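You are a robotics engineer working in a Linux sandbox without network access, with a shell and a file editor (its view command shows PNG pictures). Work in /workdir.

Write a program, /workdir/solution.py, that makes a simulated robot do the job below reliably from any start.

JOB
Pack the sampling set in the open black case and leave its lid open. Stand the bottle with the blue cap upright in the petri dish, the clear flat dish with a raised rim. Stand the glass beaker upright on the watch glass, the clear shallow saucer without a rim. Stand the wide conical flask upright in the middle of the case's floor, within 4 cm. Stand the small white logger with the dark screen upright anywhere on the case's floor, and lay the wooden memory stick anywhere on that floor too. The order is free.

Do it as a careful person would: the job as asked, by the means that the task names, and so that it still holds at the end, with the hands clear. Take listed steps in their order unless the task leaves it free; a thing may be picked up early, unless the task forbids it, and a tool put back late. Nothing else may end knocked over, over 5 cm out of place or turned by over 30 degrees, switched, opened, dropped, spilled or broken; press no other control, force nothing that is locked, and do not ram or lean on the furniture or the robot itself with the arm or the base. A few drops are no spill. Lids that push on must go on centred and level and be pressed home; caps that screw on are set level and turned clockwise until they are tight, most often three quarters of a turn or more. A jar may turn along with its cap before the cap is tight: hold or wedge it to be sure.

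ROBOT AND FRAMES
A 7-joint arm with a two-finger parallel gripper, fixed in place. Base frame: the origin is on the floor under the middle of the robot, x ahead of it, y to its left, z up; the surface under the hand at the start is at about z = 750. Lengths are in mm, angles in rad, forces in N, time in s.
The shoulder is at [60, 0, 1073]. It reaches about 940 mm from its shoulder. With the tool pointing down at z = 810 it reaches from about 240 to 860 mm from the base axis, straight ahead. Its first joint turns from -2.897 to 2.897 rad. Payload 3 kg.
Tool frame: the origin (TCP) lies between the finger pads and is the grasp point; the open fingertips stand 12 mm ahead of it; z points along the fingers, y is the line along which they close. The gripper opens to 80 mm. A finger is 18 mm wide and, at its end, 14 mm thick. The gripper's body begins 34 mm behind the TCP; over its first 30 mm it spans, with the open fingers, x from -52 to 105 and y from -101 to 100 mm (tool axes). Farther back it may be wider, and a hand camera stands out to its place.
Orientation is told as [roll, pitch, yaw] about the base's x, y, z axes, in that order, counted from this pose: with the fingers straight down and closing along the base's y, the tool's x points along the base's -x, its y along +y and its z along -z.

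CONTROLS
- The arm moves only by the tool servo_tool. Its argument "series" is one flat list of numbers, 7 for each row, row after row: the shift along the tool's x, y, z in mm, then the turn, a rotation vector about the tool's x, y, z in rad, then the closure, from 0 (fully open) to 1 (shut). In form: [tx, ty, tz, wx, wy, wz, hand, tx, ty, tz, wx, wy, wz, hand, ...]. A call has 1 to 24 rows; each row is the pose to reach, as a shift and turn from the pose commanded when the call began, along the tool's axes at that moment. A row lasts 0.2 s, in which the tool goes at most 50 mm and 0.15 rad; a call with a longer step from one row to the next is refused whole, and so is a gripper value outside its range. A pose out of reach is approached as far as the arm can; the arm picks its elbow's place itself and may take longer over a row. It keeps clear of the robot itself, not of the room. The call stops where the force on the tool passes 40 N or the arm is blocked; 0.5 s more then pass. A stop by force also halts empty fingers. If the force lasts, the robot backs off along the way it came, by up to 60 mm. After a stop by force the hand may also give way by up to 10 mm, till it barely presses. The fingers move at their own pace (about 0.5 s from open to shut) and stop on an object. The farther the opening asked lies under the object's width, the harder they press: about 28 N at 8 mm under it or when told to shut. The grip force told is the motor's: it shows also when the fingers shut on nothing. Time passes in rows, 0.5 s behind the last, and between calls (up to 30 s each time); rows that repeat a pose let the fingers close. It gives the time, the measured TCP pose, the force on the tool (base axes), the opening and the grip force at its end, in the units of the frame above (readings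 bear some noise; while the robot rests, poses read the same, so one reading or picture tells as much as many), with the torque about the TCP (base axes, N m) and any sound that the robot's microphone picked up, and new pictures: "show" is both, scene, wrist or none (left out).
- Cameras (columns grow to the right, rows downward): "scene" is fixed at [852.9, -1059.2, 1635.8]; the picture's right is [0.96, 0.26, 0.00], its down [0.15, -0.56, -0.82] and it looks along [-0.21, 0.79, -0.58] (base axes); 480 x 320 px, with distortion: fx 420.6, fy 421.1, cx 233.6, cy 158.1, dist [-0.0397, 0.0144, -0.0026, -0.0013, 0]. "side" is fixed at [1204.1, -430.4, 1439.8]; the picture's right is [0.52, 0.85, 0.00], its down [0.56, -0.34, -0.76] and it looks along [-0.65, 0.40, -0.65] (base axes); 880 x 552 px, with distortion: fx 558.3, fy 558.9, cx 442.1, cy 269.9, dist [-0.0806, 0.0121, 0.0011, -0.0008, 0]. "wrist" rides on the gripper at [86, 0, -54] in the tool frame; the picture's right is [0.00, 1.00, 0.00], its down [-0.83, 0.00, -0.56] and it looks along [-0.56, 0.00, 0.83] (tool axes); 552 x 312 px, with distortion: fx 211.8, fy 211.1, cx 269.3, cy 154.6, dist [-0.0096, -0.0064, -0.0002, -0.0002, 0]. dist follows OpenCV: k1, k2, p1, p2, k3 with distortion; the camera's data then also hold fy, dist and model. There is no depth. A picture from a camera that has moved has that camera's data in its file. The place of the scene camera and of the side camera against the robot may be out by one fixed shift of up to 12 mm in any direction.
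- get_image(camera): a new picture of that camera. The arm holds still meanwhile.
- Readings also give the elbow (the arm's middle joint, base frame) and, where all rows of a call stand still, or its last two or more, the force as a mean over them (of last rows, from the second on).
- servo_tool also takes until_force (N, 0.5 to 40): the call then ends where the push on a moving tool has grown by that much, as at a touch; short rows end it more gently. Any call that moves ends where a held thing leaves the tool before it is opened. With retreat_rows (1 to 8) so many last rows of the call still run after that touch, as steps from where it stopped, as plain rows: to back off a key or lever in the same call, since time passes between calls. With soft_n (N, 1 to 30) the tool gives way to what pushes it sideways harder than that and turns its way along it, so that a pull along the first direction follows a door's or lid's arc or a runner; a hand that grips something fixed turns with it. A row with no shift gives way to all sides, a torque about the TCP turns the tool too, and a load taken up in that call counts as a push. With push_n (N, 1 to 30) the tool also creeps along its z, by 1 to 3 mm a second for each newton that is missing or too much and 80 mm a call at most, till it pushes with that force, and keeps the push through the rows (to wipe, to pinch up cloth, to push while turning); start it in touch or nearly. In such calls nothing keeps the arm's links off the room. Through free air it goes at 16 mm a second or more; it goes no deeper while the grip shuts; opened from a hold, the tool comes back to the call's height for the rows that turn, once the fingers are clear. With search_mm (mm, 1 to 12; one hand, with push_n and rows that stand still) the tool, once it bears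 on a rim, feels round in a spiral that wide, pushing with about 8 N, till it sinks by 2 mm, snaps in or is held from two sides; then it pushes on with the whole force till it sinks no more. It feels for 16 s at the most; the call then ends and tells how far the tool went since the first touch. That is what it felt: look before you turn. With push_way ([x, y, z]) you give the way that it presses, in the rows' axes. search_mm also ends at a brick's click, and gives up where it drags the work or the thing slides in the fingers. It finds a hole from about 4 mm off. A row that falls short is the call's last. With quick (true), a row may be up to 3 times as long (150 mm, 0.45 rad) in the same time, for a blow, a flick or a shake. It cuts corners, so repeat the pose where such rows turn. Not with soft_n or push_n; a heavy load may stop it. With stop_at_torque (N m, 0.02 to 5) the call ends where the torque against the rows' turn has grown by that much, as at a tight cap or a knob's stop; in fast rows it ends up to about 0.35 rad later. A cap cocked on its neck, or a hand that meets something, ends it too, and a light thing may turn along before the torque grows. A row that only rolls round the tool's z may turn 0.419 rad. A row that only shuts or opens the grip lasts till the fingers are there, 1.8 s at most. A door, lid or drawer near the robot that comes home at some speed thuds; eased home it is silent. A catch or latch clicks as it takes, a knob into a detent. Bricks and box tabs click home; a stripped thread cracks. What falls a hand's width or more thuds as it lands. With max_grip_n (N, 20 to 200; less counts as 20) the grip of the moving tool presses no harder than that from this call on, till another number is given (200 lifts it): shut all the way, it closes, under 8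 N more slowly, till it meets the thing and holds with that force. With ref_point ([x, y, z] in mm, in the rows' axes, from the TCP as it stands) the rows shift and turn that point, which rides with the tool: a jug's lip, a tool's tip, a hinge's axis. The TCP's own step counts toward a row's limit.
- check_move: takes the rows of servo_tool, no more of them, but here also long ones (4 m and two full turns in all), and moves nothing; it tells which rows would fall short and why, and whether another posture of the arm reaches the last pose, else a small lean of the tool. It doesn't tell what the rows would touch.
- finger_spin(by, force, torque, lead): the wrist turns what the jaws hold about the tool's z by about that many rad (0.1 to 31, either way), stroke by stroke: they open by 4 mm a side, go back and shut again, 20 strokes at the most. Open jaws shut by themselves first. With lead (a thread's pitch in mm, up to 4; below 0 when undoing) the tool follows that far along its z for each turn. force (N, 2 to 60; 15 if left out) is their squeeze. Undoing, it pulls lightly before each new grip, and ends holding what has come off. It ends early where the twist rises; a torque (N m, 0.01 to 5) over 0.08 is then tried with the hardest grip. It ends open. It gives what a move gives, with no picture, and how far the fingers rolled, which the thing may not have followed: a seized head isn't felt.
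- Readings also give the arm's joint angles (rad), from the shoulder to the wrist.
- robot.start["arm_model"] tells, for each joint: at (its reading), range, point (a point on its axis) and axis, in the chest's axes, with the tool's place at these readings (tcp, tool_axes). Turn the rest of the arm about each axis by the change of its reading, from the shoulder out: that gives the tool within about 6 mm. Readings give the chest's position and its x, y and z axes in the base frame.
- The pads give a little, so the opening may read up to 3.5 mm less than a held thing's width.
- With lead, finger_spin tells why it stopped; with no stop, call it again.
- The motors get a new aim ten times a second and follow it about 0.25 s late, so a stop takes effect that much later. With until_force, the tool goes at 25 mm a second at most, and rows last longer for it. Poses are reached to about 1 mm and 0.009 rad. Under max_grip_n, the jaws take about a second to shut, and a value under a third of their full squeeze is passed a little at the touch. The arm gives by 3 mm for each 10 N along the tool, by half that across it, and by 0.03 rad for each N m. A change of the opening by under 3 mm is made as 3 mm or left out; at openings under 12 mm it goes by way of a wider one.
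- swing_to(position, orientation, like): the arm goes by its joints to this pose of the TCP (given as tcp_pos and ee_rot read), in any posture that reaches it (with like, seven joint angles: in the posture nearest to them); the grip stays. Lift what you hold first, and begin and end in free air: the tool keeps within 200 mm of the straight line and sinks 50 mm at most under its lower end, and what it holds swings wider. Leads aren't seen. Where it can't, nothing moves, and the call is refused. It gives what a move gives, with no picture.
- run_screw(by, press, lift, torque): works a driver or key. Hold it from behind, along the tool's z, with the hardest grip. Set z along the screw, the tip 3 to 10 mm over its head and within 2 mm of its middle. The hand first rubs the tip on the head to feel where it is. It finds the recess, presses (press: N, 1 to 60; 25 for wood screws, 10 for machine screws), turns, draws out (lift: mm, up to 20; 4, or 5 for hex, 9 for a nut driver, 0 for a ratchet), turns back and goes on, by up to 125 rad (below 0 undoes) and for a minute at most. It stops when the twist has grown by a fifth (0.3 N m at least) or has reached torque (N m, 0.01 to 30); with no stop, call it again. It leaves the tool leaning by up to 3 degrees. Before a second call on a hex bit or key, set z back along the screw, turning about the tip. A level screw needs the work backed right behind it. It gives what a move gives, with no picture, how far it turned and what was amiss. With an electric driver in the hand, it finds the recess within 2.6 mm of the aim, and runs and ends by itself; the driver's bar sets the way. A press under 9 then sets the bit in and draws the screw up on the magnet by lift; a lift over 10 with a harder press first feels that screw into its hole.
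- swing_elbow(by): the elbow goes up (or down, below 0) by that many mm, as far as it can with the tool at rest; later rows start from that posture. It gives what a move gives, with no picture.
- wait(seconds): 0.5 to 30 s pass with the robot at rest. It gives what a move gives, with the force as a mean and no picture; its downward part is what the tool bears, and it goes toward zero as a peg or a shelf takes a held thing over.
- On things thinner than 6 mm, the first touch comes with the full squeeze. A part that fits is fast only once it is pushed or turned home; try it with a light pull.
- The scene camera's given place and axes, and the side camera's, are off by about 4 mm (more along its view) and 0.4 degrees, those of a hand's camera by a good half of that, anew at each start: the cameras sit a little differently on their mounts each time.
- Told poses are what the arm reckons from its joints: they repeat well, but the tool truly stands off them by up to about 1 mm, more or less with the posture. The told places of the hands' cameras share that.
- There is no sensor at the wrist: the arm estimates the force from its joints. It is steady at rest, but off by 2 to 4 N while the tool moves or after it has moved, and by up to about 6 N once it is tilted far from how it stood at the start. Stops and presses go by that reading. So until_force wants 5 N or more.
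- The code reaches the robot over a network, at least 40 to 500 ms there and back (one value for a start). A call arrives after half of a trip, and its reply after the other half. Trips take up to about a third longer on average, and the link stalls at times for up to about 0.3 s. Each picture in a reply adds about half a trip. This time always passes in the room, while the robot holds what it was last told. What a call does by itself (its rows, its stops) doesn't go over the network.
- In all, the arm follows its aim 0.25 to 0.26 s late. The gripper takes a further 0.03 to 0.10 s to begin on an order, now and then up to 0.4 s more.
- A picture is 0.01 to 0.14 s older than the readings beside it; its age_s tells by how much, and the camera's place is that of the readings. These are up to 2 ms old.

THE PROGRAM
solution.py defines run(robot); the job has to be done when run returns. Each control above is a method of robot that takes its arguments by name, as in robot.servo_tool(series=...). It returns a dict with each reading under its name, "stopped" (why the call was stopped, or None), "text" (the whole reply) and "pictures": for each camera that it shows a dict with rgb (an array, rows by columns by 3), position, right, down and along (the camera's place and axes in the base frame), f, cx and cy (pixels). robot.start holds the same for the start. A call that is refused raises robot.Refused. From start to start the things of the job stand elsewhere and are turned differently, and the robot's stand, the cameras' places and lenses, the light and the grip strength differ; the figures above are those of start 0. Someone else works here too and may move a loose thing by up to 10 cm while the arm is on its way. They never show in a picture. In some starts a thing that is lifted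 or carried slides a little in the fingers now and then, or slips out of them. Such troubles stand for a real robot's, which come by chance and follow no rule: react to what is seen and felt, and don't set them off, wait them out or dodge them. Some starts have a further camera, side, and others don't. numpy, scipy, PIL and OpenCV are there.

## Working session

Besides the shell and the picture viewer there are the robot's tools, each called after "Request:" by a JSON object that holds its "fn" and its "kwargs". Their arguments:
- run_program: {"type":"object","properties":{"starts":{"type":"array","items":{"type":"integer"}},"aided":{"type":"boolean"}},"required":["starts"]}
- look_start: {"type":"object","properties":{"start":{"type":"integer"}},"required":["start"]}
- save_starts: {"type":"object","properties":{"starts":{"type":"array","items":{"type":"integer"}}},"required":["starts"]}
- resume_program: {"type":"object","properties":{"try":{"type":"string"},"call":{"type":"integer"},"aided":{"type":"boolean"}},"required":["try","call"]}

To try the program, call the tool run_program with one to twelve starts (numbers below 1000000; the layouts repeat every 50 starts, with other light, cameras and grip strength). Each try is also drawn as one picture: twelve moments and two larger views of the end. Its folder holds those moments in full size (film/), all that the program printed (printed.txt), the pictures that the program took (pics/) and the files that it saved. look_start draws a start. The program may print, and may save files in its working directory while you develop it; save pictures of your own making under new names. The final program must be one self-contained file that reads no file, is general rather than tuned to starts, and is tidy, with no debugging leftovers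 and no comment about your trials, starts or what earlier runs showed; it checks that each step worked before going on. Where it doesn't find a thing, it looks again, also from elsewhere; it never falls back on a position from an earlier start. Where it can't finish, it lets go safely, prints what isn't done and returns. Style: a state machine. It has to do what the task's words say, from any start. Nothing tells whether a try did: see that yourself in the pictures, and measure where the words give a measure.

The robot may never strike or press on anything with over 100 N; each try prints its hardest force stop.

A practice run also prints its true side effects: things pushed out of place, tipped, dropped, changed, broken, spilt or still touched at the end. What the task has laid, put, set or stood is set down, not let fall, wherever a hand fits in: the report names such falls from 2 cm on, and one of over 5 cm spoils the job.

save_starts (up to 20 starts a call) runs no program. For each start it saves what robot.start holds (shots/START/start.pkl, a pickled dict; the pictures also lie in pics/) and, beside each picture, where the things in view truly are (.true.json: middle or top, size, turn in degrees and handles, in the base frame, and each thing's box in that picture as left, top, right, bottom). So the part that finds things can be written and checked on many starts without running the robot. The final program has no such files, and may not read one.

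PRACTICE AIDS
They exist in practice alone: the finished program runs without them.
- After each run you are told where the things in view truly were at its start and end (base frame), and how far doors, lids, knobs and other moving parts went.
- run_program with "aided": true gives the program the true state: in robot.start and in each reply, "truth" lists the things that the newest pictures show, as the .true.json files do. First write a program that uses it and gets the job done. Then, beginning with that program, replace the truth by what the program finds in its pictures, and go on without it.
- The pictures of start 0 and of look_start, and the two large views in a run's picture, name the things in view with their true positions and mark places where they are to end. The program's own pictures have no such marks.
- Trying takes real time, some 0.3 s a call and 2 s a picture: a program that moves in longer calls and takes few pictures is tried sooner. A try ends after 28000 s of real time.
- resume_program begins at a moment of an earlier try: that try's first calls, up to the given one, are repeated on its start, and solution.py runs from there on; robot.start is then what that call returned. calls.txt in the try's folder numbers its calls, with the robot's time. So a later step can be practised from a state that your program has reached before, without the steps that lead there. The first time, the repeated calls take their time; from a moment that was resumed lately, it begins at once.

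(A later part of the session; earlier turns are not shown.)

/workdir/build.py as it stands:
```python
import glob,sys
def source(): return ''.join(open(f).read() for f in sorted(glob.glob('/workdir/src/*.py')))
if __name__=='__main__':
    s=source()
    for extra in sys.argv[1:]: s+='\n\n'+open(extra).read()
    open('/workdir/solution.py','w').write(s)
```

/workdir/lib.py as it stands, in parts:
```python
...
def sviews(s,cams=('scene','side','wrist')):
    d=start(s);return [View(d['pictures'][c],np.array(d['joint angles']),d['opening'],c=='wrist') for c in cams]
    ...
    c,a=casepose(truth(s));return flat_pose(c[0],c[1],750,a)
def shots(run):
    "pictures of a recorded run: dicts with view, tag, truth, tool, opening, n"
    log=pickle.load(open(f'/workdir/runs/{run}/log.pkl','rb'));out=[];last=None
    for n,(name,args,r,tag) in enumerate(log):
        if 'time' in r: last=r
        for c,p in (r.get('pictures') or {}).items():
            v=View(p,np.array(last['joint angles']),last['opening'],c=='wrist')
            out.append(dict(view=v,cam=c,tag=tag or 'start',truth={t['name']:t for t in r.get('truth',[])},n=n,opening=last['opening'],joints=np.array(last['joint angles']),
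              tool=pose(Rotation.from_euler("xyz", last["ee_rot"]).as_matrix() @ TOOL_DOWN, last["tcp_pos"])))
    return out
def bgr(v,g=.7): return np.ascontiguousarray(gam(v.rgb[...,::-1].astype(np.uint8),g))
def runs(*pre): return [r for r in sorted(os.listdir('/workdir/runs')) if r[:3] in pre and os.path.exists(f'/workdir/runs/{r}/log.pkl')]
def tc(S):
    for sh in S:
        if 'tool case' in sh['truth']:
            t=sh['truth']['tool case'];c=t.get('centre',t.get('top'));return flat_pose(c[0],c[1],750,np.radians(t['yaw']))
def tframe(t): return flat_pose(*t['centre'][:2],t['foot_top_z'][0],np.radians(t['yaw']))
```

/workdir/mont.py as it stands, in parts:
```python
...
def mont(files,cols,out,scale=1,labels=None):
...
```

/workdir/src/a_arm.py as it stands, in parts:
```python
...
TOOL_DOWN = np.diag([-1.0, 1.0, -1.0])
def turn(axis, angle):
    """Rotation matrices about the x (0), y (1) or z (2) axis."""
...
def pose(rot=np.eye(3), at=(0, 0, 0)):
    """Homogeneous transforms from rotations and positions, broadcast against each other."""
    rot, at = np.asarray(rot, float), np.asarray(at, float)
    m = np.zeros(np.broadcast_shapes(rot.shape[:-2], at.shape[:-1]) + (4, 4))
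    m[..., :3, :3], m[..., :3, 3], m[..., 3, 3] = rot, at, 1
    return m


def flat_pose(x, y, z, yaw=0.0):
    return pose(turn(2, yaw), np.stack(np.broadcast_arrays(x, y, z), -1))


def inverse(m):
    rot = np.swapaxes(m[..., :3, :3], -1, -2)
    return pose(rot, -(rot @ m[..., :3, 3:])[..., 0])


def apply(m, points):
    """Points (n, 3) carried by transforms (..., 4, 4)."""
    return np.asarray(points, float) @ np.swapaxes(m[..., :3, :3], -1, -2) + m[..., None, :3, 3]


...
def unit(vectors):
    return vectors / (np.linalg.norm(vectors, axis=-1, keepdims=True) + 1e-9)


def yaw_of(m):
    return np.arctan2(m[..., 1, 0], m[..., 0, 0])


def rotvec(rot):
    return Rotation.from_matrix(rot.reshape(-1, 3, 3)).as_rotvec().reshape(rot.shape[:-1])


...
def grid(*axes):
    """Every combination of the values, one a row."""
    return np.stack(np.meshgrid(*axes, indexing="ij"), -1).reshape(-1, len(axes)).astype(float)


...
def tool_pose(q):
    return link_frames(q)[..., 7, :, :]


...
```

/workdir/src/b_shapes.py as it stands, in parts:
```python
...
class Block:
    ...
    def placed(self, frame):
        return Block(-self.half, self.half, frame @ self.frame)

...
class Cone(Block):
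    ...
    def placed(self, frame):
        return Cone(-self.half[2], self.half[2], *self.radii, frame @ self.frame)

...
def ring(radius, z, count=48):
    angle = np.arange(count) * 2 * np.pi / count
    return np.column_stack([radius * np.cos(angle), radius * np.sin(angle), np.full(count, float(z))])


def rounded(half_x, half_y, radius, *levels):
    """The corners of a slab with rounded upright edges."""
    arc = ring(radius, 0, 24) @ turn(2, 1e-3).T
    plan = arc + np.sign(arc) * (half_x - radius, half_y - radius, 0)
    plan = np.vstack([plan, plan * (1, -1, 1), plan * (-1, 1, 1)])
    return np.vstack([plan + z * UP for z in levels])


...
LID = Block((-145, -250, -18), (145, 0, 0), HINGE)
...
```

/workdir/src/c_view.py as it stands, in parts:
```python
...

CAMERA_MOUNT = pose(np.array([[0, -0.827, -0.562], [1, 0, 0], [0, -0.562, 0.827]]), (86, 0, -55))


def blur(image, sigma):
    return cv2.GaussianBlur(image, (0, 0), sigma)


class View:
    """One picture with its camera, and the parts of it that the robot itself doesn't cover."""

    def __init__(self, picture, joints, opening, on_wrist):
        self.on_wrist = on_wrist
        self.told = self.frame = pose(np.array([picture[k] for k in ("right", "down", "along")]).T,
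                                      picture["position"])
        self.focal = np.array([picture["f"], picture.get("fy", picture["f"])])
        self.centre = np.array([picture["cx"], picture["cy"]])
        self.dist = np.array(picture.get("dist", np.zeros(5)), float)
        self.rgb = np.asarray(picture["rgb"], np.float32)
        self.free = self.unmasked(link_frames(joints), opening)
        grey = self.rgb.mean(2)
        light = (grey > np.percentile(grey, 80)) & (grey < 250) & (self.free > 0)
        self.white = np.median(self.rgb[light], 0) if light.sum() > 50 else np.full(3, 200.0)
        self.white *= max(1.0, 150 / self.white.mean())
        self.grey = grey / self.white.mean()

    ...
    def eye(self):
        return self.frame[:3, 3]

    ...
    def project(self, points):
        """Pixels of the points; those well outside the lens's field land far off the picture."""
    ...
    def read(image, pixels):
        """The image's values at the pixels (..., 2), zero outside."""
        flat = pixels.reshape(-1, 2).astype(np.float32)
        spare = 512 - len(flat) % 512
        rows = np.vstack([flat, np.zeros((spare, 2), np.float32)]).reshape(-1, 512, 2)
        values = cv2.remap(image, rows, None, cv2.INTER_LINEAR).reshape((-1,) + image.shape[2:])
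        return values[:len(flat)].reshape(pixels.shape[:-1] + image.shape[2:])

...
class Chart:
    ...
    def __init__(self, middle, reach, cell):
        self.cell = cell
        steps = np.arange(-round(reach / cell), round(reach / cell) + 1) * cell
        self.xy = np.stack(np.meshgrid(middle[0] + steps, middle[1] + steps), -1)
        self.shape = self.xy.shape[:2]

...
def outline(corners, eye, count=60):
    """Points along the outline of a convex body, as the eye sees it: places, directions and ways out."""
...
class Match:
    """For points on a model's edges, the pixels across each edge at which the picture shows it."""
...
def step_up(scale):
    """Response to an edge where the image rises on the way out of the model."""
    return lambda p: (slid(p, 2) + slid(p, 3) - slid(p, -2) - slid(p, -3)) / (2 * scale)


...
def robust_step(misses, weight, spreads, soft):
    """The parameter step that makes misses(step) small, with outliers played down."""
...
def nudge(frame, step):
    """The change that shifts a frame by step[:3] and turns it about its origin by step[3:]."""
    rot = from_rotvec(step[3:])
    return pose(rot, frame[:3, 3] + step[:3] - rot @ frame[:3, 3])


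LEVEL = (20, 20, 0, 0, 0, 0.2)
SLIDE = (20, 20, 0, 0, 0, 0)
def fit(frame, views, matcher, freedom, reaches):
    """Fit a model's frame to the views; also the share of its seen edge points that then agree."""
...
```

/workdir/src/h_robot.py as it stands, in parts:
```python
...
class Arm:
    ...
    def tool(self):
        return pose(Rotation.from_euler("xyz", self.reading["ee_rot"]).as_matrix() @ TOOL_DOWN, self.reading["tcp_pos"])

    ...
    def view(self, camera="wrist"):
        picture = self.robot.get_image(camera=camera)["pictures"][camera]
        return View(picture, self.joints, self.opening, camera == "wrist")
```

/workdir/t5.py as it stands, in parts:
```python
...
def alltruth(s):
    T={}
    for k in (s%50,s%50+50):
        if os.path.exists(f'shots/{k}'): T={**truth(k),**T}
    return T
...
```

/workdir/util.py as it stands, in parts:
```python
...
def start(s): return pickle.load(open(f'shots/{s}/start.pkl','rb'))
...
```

View /workdir/v/a.png

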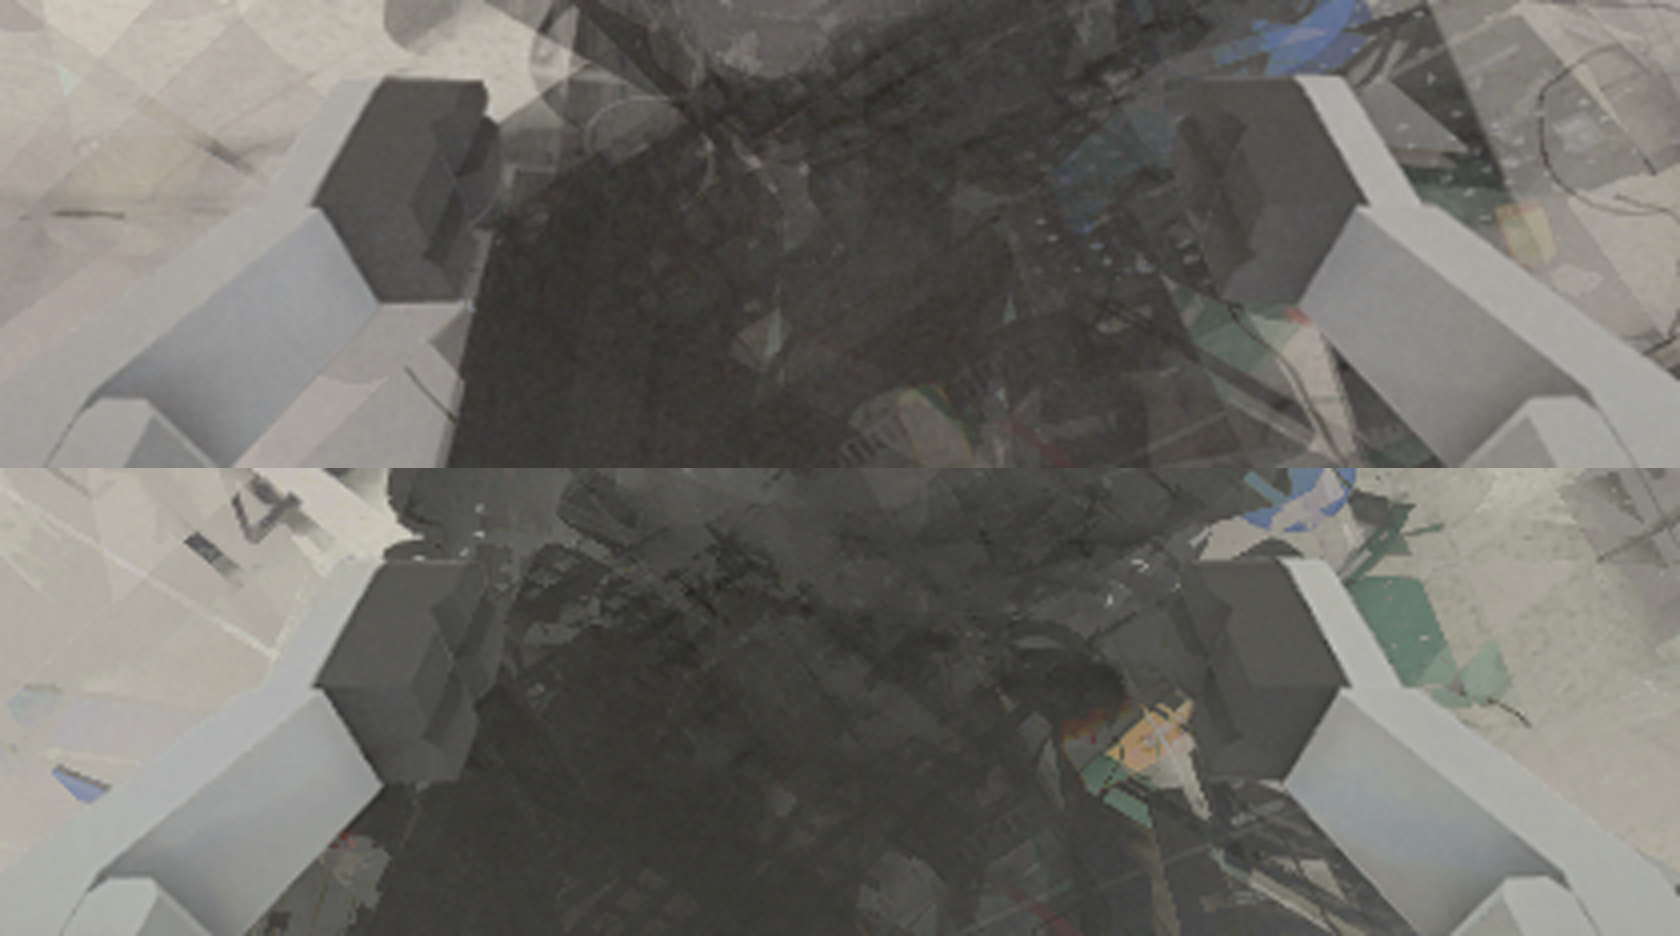

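```bash
cd /workdir && cat > t8.py <<'E'
from lib import *
def pad_edges(tool,opening,p):
    x,t,z=p;rows=[]
    for side in (1,-1):
        y=side*(opening/2+t)
        rows+=[(x,y,h,0,0,1,0,side,0) for h in np.linspace(z+2.5,z+16,7)]+[(h,y,z,1,0,0,0,side,0) for h in np.linspace(x-2.5,x-14,7)]
    rows=np.array(rows,float);return apply(tool,rows[:,:3]),rows[:,3:6]@tool[:3,:3].T,rows[:,6:]@tool[:3,:3].T
def padmatch(v,tool,opening,p,reach):
    f=v.free;v.free=np.ones_like(f);m=Match(v,pad_edges(tool,opening,p),v.grey,step_up(.2),reach);v.free=f;return m
if __name__=='__main__':
  D=[];L=set()
  for s in range(60):
    d=start(s);v=sviews(s,['wrist'])[0];tool=pose(Rotation.from_euler("xyz", d["ee_rot"]).as_matrix() @ TOOL_DOWN, d["tcp_pos"]);D.append((v,tool,d['opening']))
    L.add((*v.focal,*v.centre,*(inverse(tool)@v.told)[:3,3].round(0),round((inverse(tool)@v.told)[0,2],2)))
  print(L)
  p=np.array([8.75,7.6,-8])
  for reach in (10,8,8):
    ms=[padmatch(v,t,o,p,reach) for v,t,o in D]
    def misses(s):
        return np.concatenate([((v.project(pad_edges(t,o,p+s)[0])-m.target)*m.normal).sum(1) for m,(v,t,o) in zip(ms,D)])
    s=robust_step(misses,np.concatenate([m.weight for m in ms]),[5,5,5],6);r=misses(s);p=p+s;print(p,r.reshape(60,4,7).mean((0,2)),r.reshape(60,4,7).mean(2).std(0),np.median(r.reshape(60,4,7).std(2),0))
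  print(r.reshape(60,4,7).mean(0))
E
python t8.py
```

```text
{(np.float64(211.8), np.float64(211.1), np.float64(269.3), np.float64(154.6), np.float64(87.0), np.float64(-0.0), np.float64(-55.0), np.float64(-0.56)), (np.float64(211.8), np.float64(211.1), np.float64(269.3), np.float64(154.6), np.float64(84.0), np.float64(1.0), np.float64(-56.0), np.float64(-0.56)), (np.float64(211.8), np.float64(211.1), np.float64(269.3), np.float64(154.6), np.float64(87.0), np.float64(1.0), np.float64(-55.0), np.float64(-0.56)), (np.float64(211.8), np.float64(211.1), np.float64(269.3), np.float64(154.6), np.float64(87.0), np.float64(-1.0), np.float64(-55.0), np.float64(-0.56)), (np.float64(211.8), np.float64(211.1), np.float64(269.3), np.float64(154.6), np.float64(85.0), np.float64(1.0), np.float64(-55.0), np.float64(-0.56)), (np.float64(211.8), np.float64(211.1), np.float64(269.3), np.float64(154.6), np.float64(85.0), np.float64(-1.0), np.float64(-55.0), np.float64(-0.56)), (np.float64(211.8), np.float64(211.1), np.float64(269.3), np.float64(154.6), np.float64(84.0), np.float64(0.0), np.float64(-55.0), np.float64(-0.56)), (np.float64(211.8), np.float64(211.1), np.float64(269.3), np.float64(154.6), np.float64(85.0), np.float64(0.0), np.float64(-55.0), np.float64(-0.56)), (np.float64(211.8), np.float64(211.1), np.float64(269.3), np.float64(154.6), np.float64(86.0), np.float64(-1.0), np.float64(-55.0), np.float64(-0.56)), (np.float64(211.8), np.float64(211.1), np.float64(269.3), np.float64(154.6), np.float64(86.0), np.float64(0.0), np.float64(-55.0), np.float64(-0.56)), (np.float64(211.8), np.float64(211.1), np.float64(269.3), np.float64(154.6), np.float64(84.0), np.float64(1.0), np.float64(-55.0), np.float64(-0.56)), (np.float64(211.8), np.float64(211.1), np.float64(269.3), np.float64(154.6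), np.float64(86.0), np.float64(1.0), np.float64(-55.0), np.float64(-0.56))}
[-17.26  25.36  10.5 ] [-0.43  1.15 -0.98  1.03] [3.69 4.89 3.41 4.44] [0.9  0.19 0.79 0.21]
[-33.51  36.57  22.21] [-0.04  0.85 -0.32  0.43] [3.71 4.65 3.36 4.47] [0.17 0.13 0.21 0.09]
[-40.43  41.38  27.34] [ 0.33  0.67 -0.16  0.15] [3.81 4.77 3.28 4.55] [0.12 0.16 0.15 0.14]
[[ 0.58  0.26  0.24  0.26  0.28  0.31  0.38]
 [ 0.72  0.67  0.64  0.63  0.67  0.69  0.65]
 [ 0.05 -0.35 -0.31 -0.28 -0.11 -0.08 -0.01]
 [ 0.23  0.11  0.01  0.13  0.03  0.26  0.28]]
```

```bash
cd /workdir && cat > t9.py <<'E'
from t8 import *
D=[]
for s in range(60):
    d=start(s);v=sviews(s,['wrist'])[0];tool=pose(Rotation.from_euler("xyz", d["ee_rot"]).as_matrix() @ TOOL_DOWN, d["tcp_pos"]);D.append((v,tool,d['opening']))
def calib(shs,p,C=None,hull=None):
    M=np.eye(4);views=[x[0] for x in shs]
    for reach in (14,8,4,3):
        for v in views: v.frame=v.told@M
        ms=[padmatch(v,t,o,p,reach) for v,t,o in shs];n=len(ms)
        if C is not None: ms+=[Match(v,outline(apply(C,hull),v.eye,120),v.grey,step_up(.3),max(3,reach//2),placed([LID],C)) for v in views]
        def misses(s):
            back=inverse(nudge(np.eye(4),s[:6]));ch=nudge(C,np.array([s[6],s[7],0,0,0,s[8]])) if C is not None else 0
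            return np.concatenate([m.misses(m.view.frame@back@inverse(m.view.frame)@(ch if k>=n else np.eye(4))) for k,m in enumerate(ms)])
        w=np.concatenate([m.weight*(1/n if k<n else .05) for k,m in enumerate(ms)])
        s=robust_step(misses,w,[2]*3+[.004]*3+[20,20,.2],max(.5,reach/6))
        r=misses(s);M=M@nudge(np.eye(4),s[:6])
        if C is not None: C=nudge(C,np.array([s[6],s[7],0,0,0,s[8]]))@C
    for v in views: v.frame=v.told@M
    return M,C,(w*np.exp(-r**2/.5)).sum()/w.sum()
def blue(v): 
    c=v.rgb/v.white;return (c[...,2]-np.maximum(c[...,0],c[...,1]))/(c[...,2]+.08)
CAP=np.vstack([ring(23.2,117),ring(23.2,141)])
def capm(v,f,reach): return [Match(v,outline(apply(f,CAP),v.eye),-blue(v),step_up(.25),reach)]
if __name__=='__main__':
  p=np.array([9,7.6,-8.])
  for it in range(3):
    out=[calib([d],p) for d in D]
    # error of the corner in tool axes
    e=np.array([apply(inverse(t)@v.told@inverse(v.told@M)@t,[(p[0],40+p[1],p[2]),(p[0],-40-p[1],p[2])])-[(p[0],40+p[1],p[2]),(p[0],-40-p[1],p[2])] for (v,t,o),(M,_,_) in zip(D,out)])
    T=np.array([M[:3,3] for M,_,_ in out]);print(p,'t',T.mean(0),T.std(0),'e',e.mean((0,1)),np.percentile([o[2] for o in out],[0,10,50]))
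    m=e.mean((0,1));ray=unit(np.array([p[0]-86,47,p[2]+55]));k=-m[0]/ray[0];p=p+[0,k*ray[1],m[2]+k*ray[2]]
  hull=np.vstack([rounded(143.2,123.3,12.5,36.5),rounded(141.7,121.8,12.5,3.2)])
  E=[]
  for run in runs('006','007'):
    S=shots(run);C=tc(S);shs=[(sh['view'],sh['tool'],sh['opening']) for sh in S if sh['tag'] in('case','bench')]
    M1,_,s1=calib(shs,p);M2,C2,s2=calib(shs,p,C,hull)
    o=f'{run[-2:]} {M1[:3,3]} {M2[:3,3]} {np.degrees(rotvec(M2[:3,:3]))} dC {(C2-C)[:2,3]} {s1:.2f} {s2:.2f}'
    for sh in S:
        if sh['tag']=='bottle pre':
            v=sh['view'];F=tframe(sh['truth']['water bottle'])
            for m in (np.eye(4),M1,M2):
                v.frame=v.told@m;f,a=fit(F,[v],capm,SLIDE,(8,4));o+=f' | {(f-F)[:2,3].round(1)} {a:.2f}';E.append((f-F)[:2,3])
    print(o)
  print(np.array(E).reshape(-1,3,2).mean(0),np.array(E).reshape(-1,3,2).std(0))
E
python t9.py
```

```text
[ 9.   7.6 -8. ] t [0.   3.01 0.38] [1.22 1.5  2.68] e [ 2.74 -0.    1.43] [0.87 0.9  0.93]
[ 9.    9.27 -4.9 ] t [0.01 0.17 0.04] [1.23 1.55 2.78] e [ 0.15 -0.01  0.04] [0.89 0.91 0.93]
[ 9.    9.36 -4.77] t [ 0.01  0.04 -0.01] [1.23 1.55 2.78] e [ 0.01 -0.01 -0.  ] [0.9  0.91 0.93]
10 [-0.68 -0.27  1.05] [-1.1   0.13  0.97] [0.25 0.2  0.04] dC [-2.91  1.43] 0.65 0.62 | [-0.5  1.8] 0.53 | [0.1 1.5] 0.57 | [-0.   1.4] 0.65
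t3 [-0.39  2.26  5.79] [-0.84  2.51  5.67] [0.2  0.27 0.09] dC [-3.21  0.82] 0.49 0.53 | [ 2. -4.] 0.41 | [0.1 0.3] 0.55 | [ 0.2 -0. ] 0.60
t8 [0.49 2.36 0.71] [0.81 2.57 0.66] [ 0.09 -0.12  0.1 ] dC [-2.86 -1.75] 0.68 0.62 | [ 2.5 -2.4] 0.61 | [-0.8 -1.4] 0.41 | [-0.6 -1.5] 0.41
50 [-1.78  1.12 -0.49] [-2.74  1.16 -0.46] [ 0.01  0.28 -0.34] dC [-2.45  0.64] 0.60 0.54 | [-0.2 -0.1] 0.69 | [0.2 2.5] 0.53 | [0.2 2.4] 0.53
52 [-0.21 -0.42 -2.77] [ 0.    0.31 -2.3 ] [ 0.06 -0.11  0.14] dC [ 1.81 -2.6 ] 0.46 0.47 | [ 1.3 -1.1] 0.60 | [ 2.3 -1.4] 0.50 | [ 1.7 -0.9] 0.55
55 [-2.    0.51  2.09] [-2.42  0.67  2.31] [ 0.11  0.1  -0.09] dC [ 3.63 -1.61] 0.37 0.40 | [3.8 0.4] 0.40 | [1.2 1. ] 0.64 | [1.3 1. ] 0.67
57 [1.11 0.26 4.34] [0.8  0.45 4.28] [ 0.19  0.18 -0.03] dC [-3.52  0.14] 0.40 0.47
67 [ 1.19 -0.91 -3.77] [ 1.5  -0.7  -3.58] [ 0.02 -0.11 -0.02] dC [ 1.9  -2.65] 0.40 0.43 | [ 0.4 -2. ] 0.66 | [-0.8 -0. ] 0.56 | [-0.6 -0.2] 0.54
68 [ 1.95 -0.68 -1.1 ] [ 2.08 -0.92 -0.92] [-0.14  0.15  0.41] dC [-1.7  -0.15] 0.37 0.49 | [3.6 2.4] 0.66 | [ 3.9 -0.4] 0.67 | [ 3.7 -0.4] 0.66
75 [-1.54 -0.88 -5.82] [-1.61 -0.98 -5.24] [ 0.   -0.03  0.02] dC [ 1.49 -2.79] 0.36 0.38 | [ 0.7 -0. ] 0.77 | [-2.2 -0.3] 0.40 | [-2.3 -0.4] 0.42
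79 [-2.61  1.55 -3.69] [-2.29  2.02 -3.81] [ 0.21 -0.29 -0.15] dC [-1.45 -1.28] 0.52 0.52 | [-3.3  1.7] 0.62 | [-0.4  0.6] 0.55 | [-0.5  0.1] 0.55
85 [ 0.73 -2.66  2.88] [ 0.69 -2.6   3.25] [-0.02 -0.06 -0.25] dC [-1.23 -0.85] 0.34 0.42 | [ 0.3 -2.7] 0.48 | [1.4 0.5] 0.84 | [ 1.2 -0.1] 0.84
86 [ 0.64 -1.63 -2.  ] [ 0.84 -1.67 -1.59] [-0.17 -0.07 -0.1 ] dC [-0.42 -2.77] 0.34 0.41 | [0.7 0.2] 0.60 | [ 0.3 -2.1] 0.58 | [ 0.2 -1.5] 0.60
[[ 0.94 -0.47]
 [ 0.46  0.06]
 [ 0.37 -0.  ]] [[1.86 1.9 ]
 [1.53 1.25]
 [1.43 1.09]]
```

```bash
cd /workdir && cat > t10.py <<'E'
from t9 import *
p=np.array([9,9.36,-4.77])
S=shots('007_start75');M0=None
for sh in S[:22]:
    if sh['cam']!='wrist': continue
    v=sh['view'];M=inverse(sh['tool'])@v.told
    if M0 is None: M0=M
    d=inverse(M0)@M;t=v.told@inverse(M0)
    M1,_,s1=calib([(v,t,sh['opening'])],p)
    print(sh['tag'],sh['opening'],d[:3,3],np.degrees(rotvec(d[:3,:3])),M1[:3,3],round(s1,2))
log=pickle.load(open('runs/007_start75/log.pkl','rb'))
for n,a,r,t in log[1:6]: print(n,{k:v for k,v in r.items() if k not in('truth','pictures','text')},[{k:v for k,v in p.items() if k!='rgb'} for p in (r.get('pictures') or {}).values()])
E
python t10.py
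```

```text
start 80.0 [0. 0. 0.] [-0.  0.  0.] [-0.47  0.26 -5.28] 0.93
bench 80.0 [-0.01 -0.39  0.11] [ 0.05 -0.09 -0.04] [-0.47  0.18 -5.26] 0.94
bench 80.0 [-0.16 -0.58 -0.1 ] [-0.04  0.    0.04] [-0.47  0.22 -5.27] 0.93
pc 80.0 [ 1.84 -0.14 -0.25] [-0.1   0.07  0.03] [-0.49  0.22 -5.3 ] 0.95
case 80.0 [ 2.04 -0.54 -0.3 ] [-0.07 -0.03  0.07] [-0.47  0.25 -5.2 ] 0.91
case 80.0 [ 1.58  1.18 -0.16] [0.03 0.04 0.01] [-0.51  0.21 -5.3 ] 0.92
case 80.0 [1.42 0.85 0.65] [-0.08 -0.09 -0.01] [-0.48  0.22 -5.31] 0.92
stick pre 40.0 [1.61 0.54 0.48] [-0.13  0.05  0.07] [-0.43  0.8  -6.12] 0.87
stick lift 20.2 [1.7  0.47 0.55] [-0.05  0.09  0.07] [-0.43  1.27 -7.36] 0.78
stick carry 20.2 [ 1.46  0.22 -0.23] [-0.07  0.08  0.09] [-0.38  1.44 -7.06] 0.78
stick down 20.2 [ 1.49 -0.28 -0.48] [-0.01  0.15  0.09] [-0.4   1.36 -7.16] 0.76
stick left 40.2 [ 1.09 -0.   -0.58] [-0.03  0.1   0.  ] [-0.45  0.74 -6.11] 0.88
beaker pre 80.0 [ 0.89 -1.02  0.46] [-0.11 -0.01 -0.06] [-0.49  0.23 -5.26] 0.94
beaker lift 70.6 [ 0.86 -0.79  0.3 ] [ 0.02 -0.06 -0.03] [-0.47  0.24 -5.52] 0.94
beaker carry 70.6 [0.16 0.28 0.2 ] [-0.03 -0.14 -0.01] [-0.5   0.25 -5.57] 0.94
beaker down 70.6 [0.14 0.23 0.21] [ 0.06 -0.05  0.01] [-0.49  0.26 -5.54] 0.95
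beaker left 80.0 [ 0.03  0.08 -0.1 ] [ 0.01 -0.11 -0.02] [-0.52  0.2  -5.29] 0.95
bottle pre 76.0 [-0.32  0.3   0.26] [-0.01  0.01 -0.01] [-0.51  0.28 -5.34] 0.92
bottle lift 46.7 [-0.19 -0.    0.18] [ 0.    0.08 -0.03] [-0.38  0.6  -5.85] 0.88
swing_to {'stopped': None, 'time': 2.9, 'tcp_pos': [407.9, -87.3, 1114.2], 'ee_rot': [-0.277, 0.157, 0.055], 'force': [-0.2, 1.1, 0.9], 'wrist_torque': [0.05, 0.01, 0.01], 'opening': 80.0, 'finger_force': 0.1, 'joint angles': [0.22, -0.579, -0.265, 2.489, -0.438, 1.384, 0.049], 'elbow': [-38.9, -44.0, 1380.9], 'chest position': [0.0, 0.2, 1072.9], 'chest axes': [[1.0, 0.0, 0.0], [0.0, 1.0, 0.0], [0.0, 0.0, 1.0]]} []
swing_to {'stopped': None, 'time': 4.9, 'tcp_pos': [339.6, -300.3, 1109.3], 'ee_rot': [-0.131, 0.527, 0.178], 'force': [-0.4, 4.4, 1.4], 'wrist_torque': [-0.34, -0.18, 0.13], 'opening': 80.0, 'finger_force': 0.1, 'joint angles': [-0.578, -0.291, -0.026, 2.292, -0.471, 1.454, -0.684], 'elbow': [49.0, 5.0, 1398.9], 'chest position': [0.0, 0.2, 1072.9], 'chest axes': [[1.0, -0.0001, 0.0], [0.0001, 1.0, 0.0], [0.0, 0.0, 1.0]]} []
get_image {'stopped': None, 'taken': ''} [{'position': array([ 292.1, -302.5, 1199.6]), 'right': array([-0.24,  0.96, -0.11]), 'down': array([0.97, 0.25, 0.06]), 'along': array([ 0.09, -0.09, -0.99]), 'f': 211.8, 'cx': 269.3, 'cy': 154.6, 'fy': 211.1, 'dist': array([-0.01, -0.01, -0.  , -0.  ,  0.  ]), 'model': 'radial', 'age_s': 0.093}]
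swing_to {'stopped': None, 'time': 7.4, 'tcp_pos': [463.0, 94.1, 1112.1], 'ee_rot': [0.0, 0.463, 0.201], 'force': [-0.8, 1.0, 0.9], 'wrist_torque': [-0.04, -0.06, -0.04], 'opening': 80.0, 'finger_force': 0.0, 'joint angles': [0.188, -0.136, 0.033, 2.073, 0.014, 1.667, 0.017], 'elbow': [97.9, 10.0, 1397.1], 'chest position': [0.0, 0.2, 1072.9], 'chest axes': [[1.0, 0.0001, 0.0], [-0.0001, 1.0, 0.0], [0.0, 0.0, 1.0]]} []
get_image {'stopped': None, 'taken': ''} [{'position': array([ 411.4,   82.5, 1199.7]), 'right': array([-0.2 ,  0.98,  0.  ]), 'down': array([0.97, 0.2 , 0.13]), 'along': array([ 0.13,  0.03, -0.99]), 'f': 211.8, 'cx': 269.3, 'cy': 154.6, 'fy': 211.1, 'dist': array([-0.01, -0.01, -0.  , -0.  ,  0.  ]), 'model': 'radial', 'age_s': 0.081}]
```

```bash
cd /workdir && cat > t10.py <<'E'
from t9 import *
p=np.array([9,9.36,-4.77])
for run in ('007_start75','007_start55'):
  S=[s for s in shots(run) if s['cam']=='wrist'];M0=inverse(S[0]['tool'])@S[0]['view'].told
  for sh in S[:30:2]:
    v=sh['view'];t=v.told@inverse(M0);fk=tool_pose(sh['joints'])
    print(f"{sh['tag']:14s}",(sh['tool']-fk)[:3,3].round(1),(t-fk)[:3,3].round(1),(t-sh['tool'])[:3,3].round(1),np.degrees(rotvec(t[:3,:3]@sh['tool'][:3,:3].T)),sh['joints'])
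E
python t10.py
```

```text
start          [0.  0.1 0.1] [0.  0.1 0.1] [ 0. -0. -0.] [ 0. -0.  0.] [ 1.   -0.79 -0.52  2.68 -0.38  1.21  0.76]
bench          [ 0.3  0.5 -0.2] [-0.2  0.2 -0.1] [-0.5 -0.3  0.1] [ 0.01 -0.03 -0.04] [ 0.19 -0.14  0.03  2.07  0.01  1.67  0.02]
case           [-0.3 -0.4 -0.3] [-1.7 -1.8 -0.3] [-1.4 -1.4  0. ] [ 0.06  0.05 -0.07] [ 0.09  0.45 -0.    1.72  0.03  0.99 -2.  ]
case           [-0.2 -0.1 -0.5] [-0.3 -1.7 -0.1] [-0.1 -1.7  0.4] [ 0.02  0.1  -0.06] [ 0.44  0.5   0.    1.64 -0.37  0.94 -3.16]
stick lift     [-0.1 -0.6 -0.7] [-0.9 -2.3 -0.5] [-0.9 -1.7  0.2] [-0.1   0.05  0.04] [ 0.84  0.94  0.07  1.09  0.28  1.37 -2.27]
stick down     [0.1 1.  0.3] [-1.6  0.3  0.4] [-1.6 -0.6  0. ] [0.01 0.16 0.08] [ 0.02  0.75  0.02  1.73  0.61  0.77 -2.06]
beaker pre     [-0.2  0.3  0.6] [-1.3 -0.3  0.3] [-1.1 -0.6 -0.3] [ 0.11 -0.03  0.06] [ 0.81  0.29  0.05  2.19 -0.28  1.3  -0.27]
beaker carry   [-0.4 -0.3 -0. ] [-0.1 -0.4 -0.3] [ 0.3 -0.2 -0.2] [-0.14  0.03  0.02] [-0.22  0.8   0.64  1.46  0.03  1.47  0.83]
beaker left    [ 0.3 -0.5  0.1] [ 0.3 -0.7  0.2] [ 0.  -0.1  0.1] [-0.09  0.06  0.02] [-0.21  0.88  0.62  1.37  0.    1.49  0.79]
bottle lift    [0.4 0.1 0.5] [ 0.6 -0.   0.4] [ 0.1 -0.1 -0.1] [ 0.03 -0.01  0.08] [ 0.34 -0.14 -0.05  2.79 -0.83  0.3   1.46]
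bottle down    [ 0.3 -0.  -0.2] [-1.3 -2.  -0.3] [-1.6 -2.  -0.2] [0.01 0.13 0.06] [ 0.07  0.45 -0.01  1.84  0.1   1.19 -2.92]
flask pre      [ 0.3 -0.6  0.3] [-1.2 -1.4 -0. ] [-1.5 -0.8 -0.3] [ 0.    0.08 -0.03] [-0.15  0.03 -0.07  2.44 -0.43  0.63 -1.56]
flask carry    [-0.3  0.2 -0.7] [-1.   0.1 -0.6] [-0.7 -0.1  0.1] [0.03 0.01 0.04] [ 0.24  0.5   0.    1.63 -0.02  1.27 -0.07]
flask left     [-0.   0.  -0.3] [-0.7 -0.1 -0.5] [-0.7 -0.1 -0.2] [-0.05  0.03 -0.02] [ 0.24  0.57  0.01  1.55 -0.02  1.29 -0.06]
end            [ 0.1 -0.   0.2] [ 0.1 -2.3  0.4] [ 0.  -2.2  0.2] [ 0.01  0.1  -0.  ] [ 0.39  0.48  0.01  1.65 -0.33  0.92 -2.99]
start          [-0.3 -0.  -0.1] [-0.3 -0.  -0.1] [ 0.  0. -0.] [ 0. -0.  0.] [ 1.3  -0.78  0.05  2.61  0.04  1.31  1.33]
bench          [-0.   0.   0.5] [ 0.4 -0.7  1.1] [ 0.4 -0.8  0.6] [-0.02 -0.1  -0.08] [ 0.2  -0.13  0.03  2.07  0.01  1.67  0.02]
case           [ 0.5 -0.4  0.3] [ 3.  -0.   0.1] [ 2.6  0.4 -0.2] [-0.17 -0.15  0.01] [ 0.07  0.42 -0.    1.76  0.03  0.98 -2.11]
case           [ 0.3 -0.8 -0.8] [ 2.7  1.6 -1.6] [ 2.4  2.4 -0.8] [ 0.23 -0.05 -0.14] [ 0.41  0.39  0.03  1.82 -0.39  0.84 -3.23]
logger lift    [ 1.  -1.  -0.3] [ 1.4 -0.6 -0.6] [ 0.4  0.3 -0.3] [ 0.06 -0.03 -0.04] [ 0.95  1.06 -0.04  0.9  -0.47  0.92  1.17]
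logger down    [-0.4  0.1 -0.8] [ 1.3  0.5 -1.6] [ 1.8  0.3 -0.9] [-0.13  0.02  0.01] [-0.01  0.71 -0.    1.7   0.74  0.83 -2.02]
beaker pre     [-0.   0.   0.1] [3.  0.4 1. ] [3.1 0.4 1. ] [-0.05 -0.21 -0.01] [ 0.92  0.07  0.12  2.54 -0.87  0.92 -0.66]
beaker carry   [ 0.8 -0.8  0.1] [ 1.2 -1.3  0.8] [ 0.3 -0.5  0.7] [-0.04 -0.07  0.11] [ 0.37  0.73  0.03  1.36 -0.04  1.72 -0.02]
beaker left    [-0.   0.2  0.3] [ 0.5 -0.1  1.3] [ 0.5 -0.3  1. ] [-0.02  0.01 -0.1 ] [ 0.37  0.86  0.03  1.18 -0.04  1.77 -0.01]
bottle lift    [-0.5  0.4 -0.2] [ 0.5  2.2 -0.9] [ 1.   1.8 -0.7] [ 0.04 -0.19 -0.03] [ 1.53 -0.36 -1.09  2.7  -0.52  1.03 -3.13]
bottle down    [0.3 0.6 0.3] [ 1.9  2.1 -0.5] [ 1.6  1.5 -0.8] [ 0.01 -0.26 -0.08] [ 0.05  0.44 -0.    1.87  0.06  1.18 -3.01]
flask pre      [-0.  -0.3  0.5] [-0.2 -0.6  0.8] [-0.1 -0.3  0.2] [-0.05 -0.02 -0.01] [-0.52 -0.1  -0.01  2.53 -0.21  0.92 -0.58]
flask carry    [ 0.2 -0.2 -0.2] [ 0.4 -0.7  0.6] [ 0.2 -0.5  0.8] [-0.05  0.04  0.09] [ 0.23  0.48  0.01  1.66 -0.05  1.25 -0.16]
flask left     [-0.   0.3  0.3] [ 0.2 -0.2  0.4] [ 0.3 -0.5  0. ] [-0.03 -0.01 -0.07] [ 0.23  0.55  0.01  1.59 -0.05  1.26 -0.15]
end            [ 0.3 -1.1 -0.4] [ 2.3  1.  -0.5] [ 2.   2.  -0.1] [ 0.08 -0.27 -0.14] [ 0.41  0.38 -0.02  1.81 -0.33  0.83 -3.09]
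```

```bash
cd /workdir && cat > t10.py <<'E'
from t9 import *
Ms=np.array([inverse(t)@v.told for v,t,o in D]);NOM=pose(Rotation.from_matrix(Ms[:,:3,:3]).mean().as_matrix(),Ms[:,:3,3].mean(0));print(NOM.round(4).tolist(),Ms[:,:3,3].std(0),np.degrees(rotvec(Ms[:,:3,:3]@NOM[:3,:3].T)).std(0))
p=np.array([10,8.73,-5.4])
for v,t,o in D: v.told=t@NOM
for it in range(3):
    out=[calib([d],p) for d in D]
    e=np.array([apply(inverse(t)@v.told@inverse(v.told@M)@t,[(p[0],40+p[1],p[2]),(p[0],-40-p[1],p[2])])-[(p[0],40+p[1],p[2]),(p[0],-40-p[1],p[2])] for (v,t,o),(M,_,_) in zip(D,out)])
    T=np.array([M[:3,3] for M,_,_ in out]);print(p,'t',T.mean(0),T.std(0))
    m=e.mean((0,1));ray=unit(np.array([p[0]-86,47,p[2]+55]));k=-m[0]/ray[0];p=p+[m[0],0,m[2]]
hull=np.vstack([rounded(143.2,123.3,12.5,36.5),rounded(141.7,121.8,12.5,3.2)])
for mode in ('start','nom'):
  E=[];SC=[]
  for run in runs('006','007'):
    S=[s for s in shots(run) if s['cam']=='wrist'];C=tc(S);M0=inverse(S[0]['tool'])@S[0]['view'].told if mode=='start' else NOM
    for sh in S: sh['view'].told=sh['tool']@M0
    shs=[(sh['view'],sh['tool'],sh['opening']) for sh in S if sh['tag'] in('case','bench')]
    M1,_,s1=calib(shs,p);M2,C2,s2=calib(shs,p,C,hull);SC.append((s1,s2))
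    o=f'{run[-2:]} {M1[:3,3]} {M2[:3,3]} {np.degrees(rotvec(M2[:3,:3]))} dC {(C2-C)[:2,3]} {s1:.2f} {s2:.2f}'
    for sh in S:
        if sh['tag']=='bottle pre':
            v=sh['view'];F=tframe(sh['truth']['water bottle'])
            for m in (np.eye(4),M1,M2):
                v.frame=v.told@m;f,a=fit(F,[v],capm,SLIDE,(8,4));o+=f' | {(f-F)[:2,3].round(1)} {a:.2f}';E.append((f-F)[:2,3])
    if mode=='nom': print(o)
  print(mode,np.mean(SC,0),np.array(E).reshape(-1,3,2).mean(0).ravel(),np.array(E).reshape(-1,3,2).std(0).ravel())
E
python t10.py
```

```text
[[0.0003, -0.8269, -0.5623, 85.7181], [1.0, 0.0002, 0.0001, 0.1122], [0.0, -0.5623, 0.8269, -55.0961], [0.0, 0.0, 0.0, 1.0]] [0.86 0.76 0.17] [0.06 0.06 0.05]
[10.    8.73 -5.4 ] t [ 0.01  0.01 -0.02] [1.18 1.32 2.7 ]
[ 9.99  8.73 -5.41] t [ 0.    0.03 -0.01] [1.18 1.32 2.7 ]
[ 9.99  8.73 -5.41] t [ 0.    0.03 -0.01] [1.18 1.32 2.7 ]
start [0.93 0.76] [ 0.75 -0.78  0.37 -0.03  0.33 -0.1 ] [2.04 2.22 0.97 0.86 1.06 0.89]
10 [ 0.58 -0.04  1.12] [0.04 0.23 1.03] [ 0.22  0.27 -0.06] dC [-2.61  0.73] 0.94 0.81 | [-0.5 -0.3] 0.53 | [-1.   0.2] 0.64 | [-1.1  0. ] 0.69
t3 [-0.19  1.6   5.68] [-0.55  1.79  5.61] [0.16 0.21 0.05] dC [-2.82  0.73] 0.94 0.75 | [ 2.7 -5.1] 0.41 | [ 1.1 -1.8] 0.61 | [ 1.1 -2. ] 0.61
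t8 [-0.58  1.74  0.69] [-0.65  1.86  0.66] [0.05 0.04 0.07] dC [-2.71 -1.28] 0.93 0.76 | [ 3.3 -1.7] 0.63 | [ 1.2 -0. ] 0.54 | [ 1.3 -0.1] 0.55
50 [-0.97  0.69 -0.55] [-1.59  0.82 -0.58] [ 0.08  0.17 -0.33] dC [-3.19 -0.79] 0.95 0.80 | [ 1.  -1.8] 0.69 | [ 1.2 -0.3] 0.69 | [ 1.3 -0.4] 0.69
52 [ 0.44  0.31 -1.73] [ 0.89  0.29 -1.68] [ 0.   -0.16  0.15] dC [ 1.14 -1.77] 0.93 0.72 | [1.  0.2] 0.60 | [ 0.6 -0.1] 0.61 | [ 0.6 -0.1] 0.61
55 [-2.5  -0.02  1.78] [-2.61 -0.11  1.84] [-0.05 -0.06 -0.09] dC [ 2.06 -2.24] 0.91 0.71 | [ 3.  -0.2] 0.41 | [0.5 1.3] 0.66 | [0.4 1.2] 0.66
57 [ 0.55 -0.34  4.13] [ 0.12 -0.12  4.04] [ 0.21  0.22 -0.04] dC [-3.24  0.97] 0.93 0.77
67 [ 1.1  -0.92 -3.43] [ 1.73 -0.87 -3.4 ] [ 0.01 -0.23  0.1 ] dC [ 2.2 -2.5] 0.92 0.76 | [ 0.7 -1. ] 0.64 | [-0.5  1. ] 0.56 | [-0.5  0.9] 0.54
68 [ 2.05  0.19 -0.66] [ 2.27  0.28 -0.68] [0.06 0.13 0.37] dC [-2.16 -0.72] 0.91 0.79 | [3.2 2. ] 0.65 | [ 2.  -0.3] 0.56 | [ 2.1 -0.3] 0.58
75 [-1.33 -0.04 -5.21] [-1.07  0.28 -5.32] [ 0.16 -0.09  0.18] dC [ 1.51 -1.8 ] 0.93 0.72 | [1.1 1.2] 0.77 | [-0.5  0.7] 0.39 | [-0.7  0.8] 0.40
79 [-2.46  0.4  -3.03] [-2.27  0.84 -3.19] [ 0.24 -0.25 -0.17] dC [-0.47 -2.22] 0.94 0.78 | [-3.   1.6] 0.63 | [-1.4 -0.8] 0.55 | [-1.6 -1. ] 0.55
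85 [-0.24 -2.14  3.25] [-0.67 -2.22  3.3 ] [ 0.04  0.08 -0.29] dC [-1.53  0.59] 0.93 0.75 | [ 0.6 -1.6] 0.46 | [0.5 0.9] 0.84 | [0.5 0.8] 0.84
86 [ 0.32 -2.01 -2.44] [ 0.57 -2.35 -2.28] [-0.19 -0.07  0.09] dC [-0.38 -2.88] 0.94 0.75 | [0.8 1.6] 0.60 | [ 0.8 -1.2] 0.51 | [ 0.8 -0.9] 0.55
nom [0.93 0.76] [ 1.15 -0.43  0.36 -0.04  0.33 -0.1 ] [1.71 1.91 0.97 0.88 1.06 0.89]
```

```bash
cd /workdir && python - <<'E'
s=open('src/c_view.py').read()
s=s.replace('''CAMERA_MOUNT = pose(np.array([[0, -0.827, -0.562], [1, 0, 0], [0, -0.562, 0.827]]), (86, 0, -55))


def blur''','''def blur''')
old=s[s.index('    def __init__(self, picture, joints'):s.index('        self.focal = ')]
new='''    def __init__(self, picture, joints, opening, on_wrist, frame=None):
        self.on_wrist = on_wrist
        told = pose(np.array([picture[k] for k in ("right", "down", "along")]).T, picture["position"])
        self.frame = told if frame is None else frame
'''
s=s.replace(old,new)
s+='''

PAD_CORNER = (10.0, 8.73, -5.4)


def camera_mount(picture, joints, tool, opening):
    """The hand camera's pose in the tool frame, set right by the edges of the dark finger pads."""
    view = View(picture, joints, opening, True)
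    view.free[:] = 1
    x, y, z = PAD_CORNER
    run = np.linspace(2.5, 14, 7)
    rows = np.array([row for side in (1, -1) for d in run for row in (
        (x, side * (opening / 2 + y), z + d, 0, 0, 1, 0, side, 0),
        (x - d, side * (opening / 2 + y), z, 1, 0, 0, 0, side, 0))])
    edges = apply(tool, rows[:, :3]), rows[:, 3:6] @ tool[:3, :3].T, rows[:, 6:] @ tool[:3, :3].T
    for reach in (14, 8, 4, 3):
        match = Match(view, edges, view.grey, step_up(0.2), reach)
        step = robust_step(lambda s: match.misses(view.frame @ inverse(view.frame @ nudge(np.eye(4), s))),
                           match.weight, (2, 2, 3, 0.004, 0.004, 0.004), max(0.5, reach / 6))
        view.frame = view.frame @ nudge(np.eye(4), step)
    return inverse(tool) @ view.frame
'''
open('src/c_view.py','w').write(s)
s=open('lib.py').read()
old=s[s.index('def shots'):s.index('def bgr')]
new='''def rtool(r): return pose(Rotation.from_euler("xyz", r["ee_rot"]).as_matrix() @ TOOL_DOWN, r["tcp_pos"])
def shots(run,tags=None):
    "pictures of a recorded run: dicts with view, tag, truth, tool, opening, n"
    log=pickle.load(open(f'/workdir/runs/{run}/log.pkl','rb'));out=[];last=None;r=log[0][2];T={}
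    M=camera_mount(r['pictures']['wrist'],np.array(r['joint angles']),rtool(r),r['opening'])
    for n,(name,args,r,tag) in enumerate(log):
        if 'time' in r: last=r
        T={**T,**{t['name']:t for t in r.get('truth',[])}}
        for c,p in (r.get('pictures') or {}).items():
            if tags and not any((tag or 'start').endswith(t) for t in tags): continue
            v=View(p,np.array(last['joint angles']),last['opening'],c=='wrist',rtool(last)@M if c=='wrist' else None)
            out.append(dict(view=v,cam=c,tag=tag or 'start',truth={t['name']:t for t in r.get('truth',[])},all=T,n=n,opening=last['opening'],joints=np.array(last['joint angles']),tool=rtool(last)))
    return out
'''
s=s.replace(old,new)
open('lib.py','w').write(s)
E
cat > t8.py <<'E'
from lib import *
D=[]
for run in runs('006','007'):
    S=shots(run,['case','bench']);D.append((run,S,tc(S)))
def ev(p):
    hull=np.vstack([rounded(p[0],p[1],p[2],p[3]),rounded(p[0]-p[5],p[1]-p[5],p[2],p[4])])
    mt=lambda v,f,reach:[Match(v,outline(apply(f,hull),v.eye,100),v.grey,step_up(.3),reach,placed([LID],f))]
    E=[];A=[]
    for run,S,C in D:
        f,a=fit(C,[sh['view'] for sh in S],mt,LEVEL,(5,3));e=inverse(C)@f;E.append([*e[:2,3],np.degrees(yaw_of(e))]);A.append(a)
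    E=np.array(E);return np.mean(A)-.05*(E[:,:2]**2).sum(1).mean(),E,np.mean(A)
p=np.array([143.5,123.5,14,39,1,0]);best=ev(p)[0]
for it in range(3):
    for k,d in enumerate([.7,.7,3,1,1.5,1]):
        for sg in (1,-1):
            while True:
                q=p.copy();q[k]+=sg*d/(it+1);sc=ev(q)[0]
                if sc>best: p,best=q,sc
                else: break
    r=ev(p);print(p,best,r[2],r[1].mean(0),r[1].std(0),flush=True)
E
time python t8.py
```

```text
[143.5 124.9  14.   39.   10.    0. ] 0.7433722870170658 0.7861230491909298 [-0.28 -0.13  0.02] [0.59 0.65 0.29]
[143.85 124.55  12.5   39.    10.     0.  ] 0.770152890463744 0.807823694433838 [-0.26 -0.32  0.04] [0.48 0.6  0.29]
[143.85 124.55  12.5   39.    10.     0.  ] 0.770152890463744 0.807823694433838 [-0.26 -0.32  0.04] [0.48 0.6  0.29]
real	0m9.618s
user	0m9.471s
sys	0m0.243s
```

```bash
cd /workdir && cat > t8.py <<'E'
from lib import *
import t5
def truews(s,T=None):
    T={**t5.alltruth(s),**(T or {})}
    if 'space key' in T:
        k=np.array(T['space key']['centre']);a=0 if k[1]>400 else -np.pi/4
        return flat_pose(*(k-turn(2,a)@[355-360,424-582,0])[:2],750,a)
D=[]
for run in runs('006','007'):
    S=shots(run,['pc','bench','stick pre']);W=truews(int(run.split('start')[1]),S[-1]['all'])
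    if W is not None: D.append((run,S,W,tc(S)))
print(len(D))
def hulls(p):
    kx,ky,ka,hx,hy,zf,zb,x0,x1,y0,y0t,y1,zb0=p
    K=np.vstack([rounded(hx,hy,6,3),rounded(hx,hy,6,0)]);n=len(K)//2;K[n:,2]=zf+(zb-zf)*(K[n:,1]/hy+1)/2
    return apply(flat_pose(kx,ky,0,ka),K),np.vstack([grid([x0,x1],[y0,y1],[zb0]),grid([x0,x1],[y0t,y1],[96])])
def ev(p,dofit=False):
    H=hulls(p);A=[];E=[]
    for run,S,W,C in D:
        mt=lambda v,f,reach:[Match(v,outline(apply(f,h),v.eye,100),v.grey,step_up(.3),reach,placed([LID],C)) for h in H if ((apply(f,h)-v.eye)@unit(apply(f,h).mean(0)-v.eye)).min()>20]
        if dofit:
            f,a=fit(W,[sh['view'] for sh in S],mt,LEVEL,(6,3));e=inverse(W)@f;E.append([*e[:2,3],np.degrees(yaw_of(e)),a])
        else:
            for sh in S:
                for m in mt(sh['view'],W,6): A.append((m.weight/(1+(m.misses()/1.5)**2)).sum())
    return np.array(E) if dofit else np.sum(A)
p=np.array([70,-108,.035,230,90,14,24,0,338,0,8,298,3.]);best=ev(p);print(best)
for it in range(4):
    for k,d in enumerate([3,3,.012,3,3,3,3,3,3,3,3,5,3]):
        for sg in (1,-1):
            while True:
                q=p.copy();q[k]+=sg*d/(it+1);sc=ev(q)
                if sc>best: p,best=q,sc
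                else: break
    print(p,best,flush=True)
print(ev(p,True),p[2])
ims=[]
for run,S,W,C in D[:2]:
  for sh in S[1:4]:
    v=sh['view'];im=bgr(v)
    for h in hulls(p):
        for q in v.project(outline(apply(W,h),v.eye,200)[0]): cv2.circle(im,tuple(int(round(x)) for x in q),1,(0,0,255),-1)
    ims.append(im)
mont(ims,3,'v/a.png',1)
E
time python t8.py
```

```text
9
713.3075879715507
[  82.   -120.      0.04  224.     87.      5.     21.      0.    335.     -3.     11.    293.      3.  ] 1447.9699573779208
[  76.   -120.      0.02  224.     87.      6.5    18.      0.    336.5    -3.     12.5   293.      3.  ] 1622.6904403622839
[  75.   -119.      0.02  224.     87.      7.5    17.     -1.    335.5    -3.     11.5   293.      3.  ] 1698.0908899948863
[  74.25 -119.      0.02  223.25   87.      7.5    17.     -1.    335.5    -3.     11.5   293.      3.75] 1701.9275312294767
[[-0.39 -0.21  0.19  0.6 ]
 [-1.1  -0.53  0.34  0.56]
 [ 1.39 -0.61  0.38  0.5 ]
 [ 1.06 -0.35  0.26  0.52]
 [ 0.08 -0.06  0.2   0.62]
 [-1.4   0.86  0.16  0.52]
 [-0.76  0.59  0.16  0.66]
 [ 0.85  0.14  0.18  0.63]
 [ 1.06 -2.08  0.08  0.44]] 0.023000000000000007
real	0m9.764s
user	0m9.801s
sys	0m0.126s
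```

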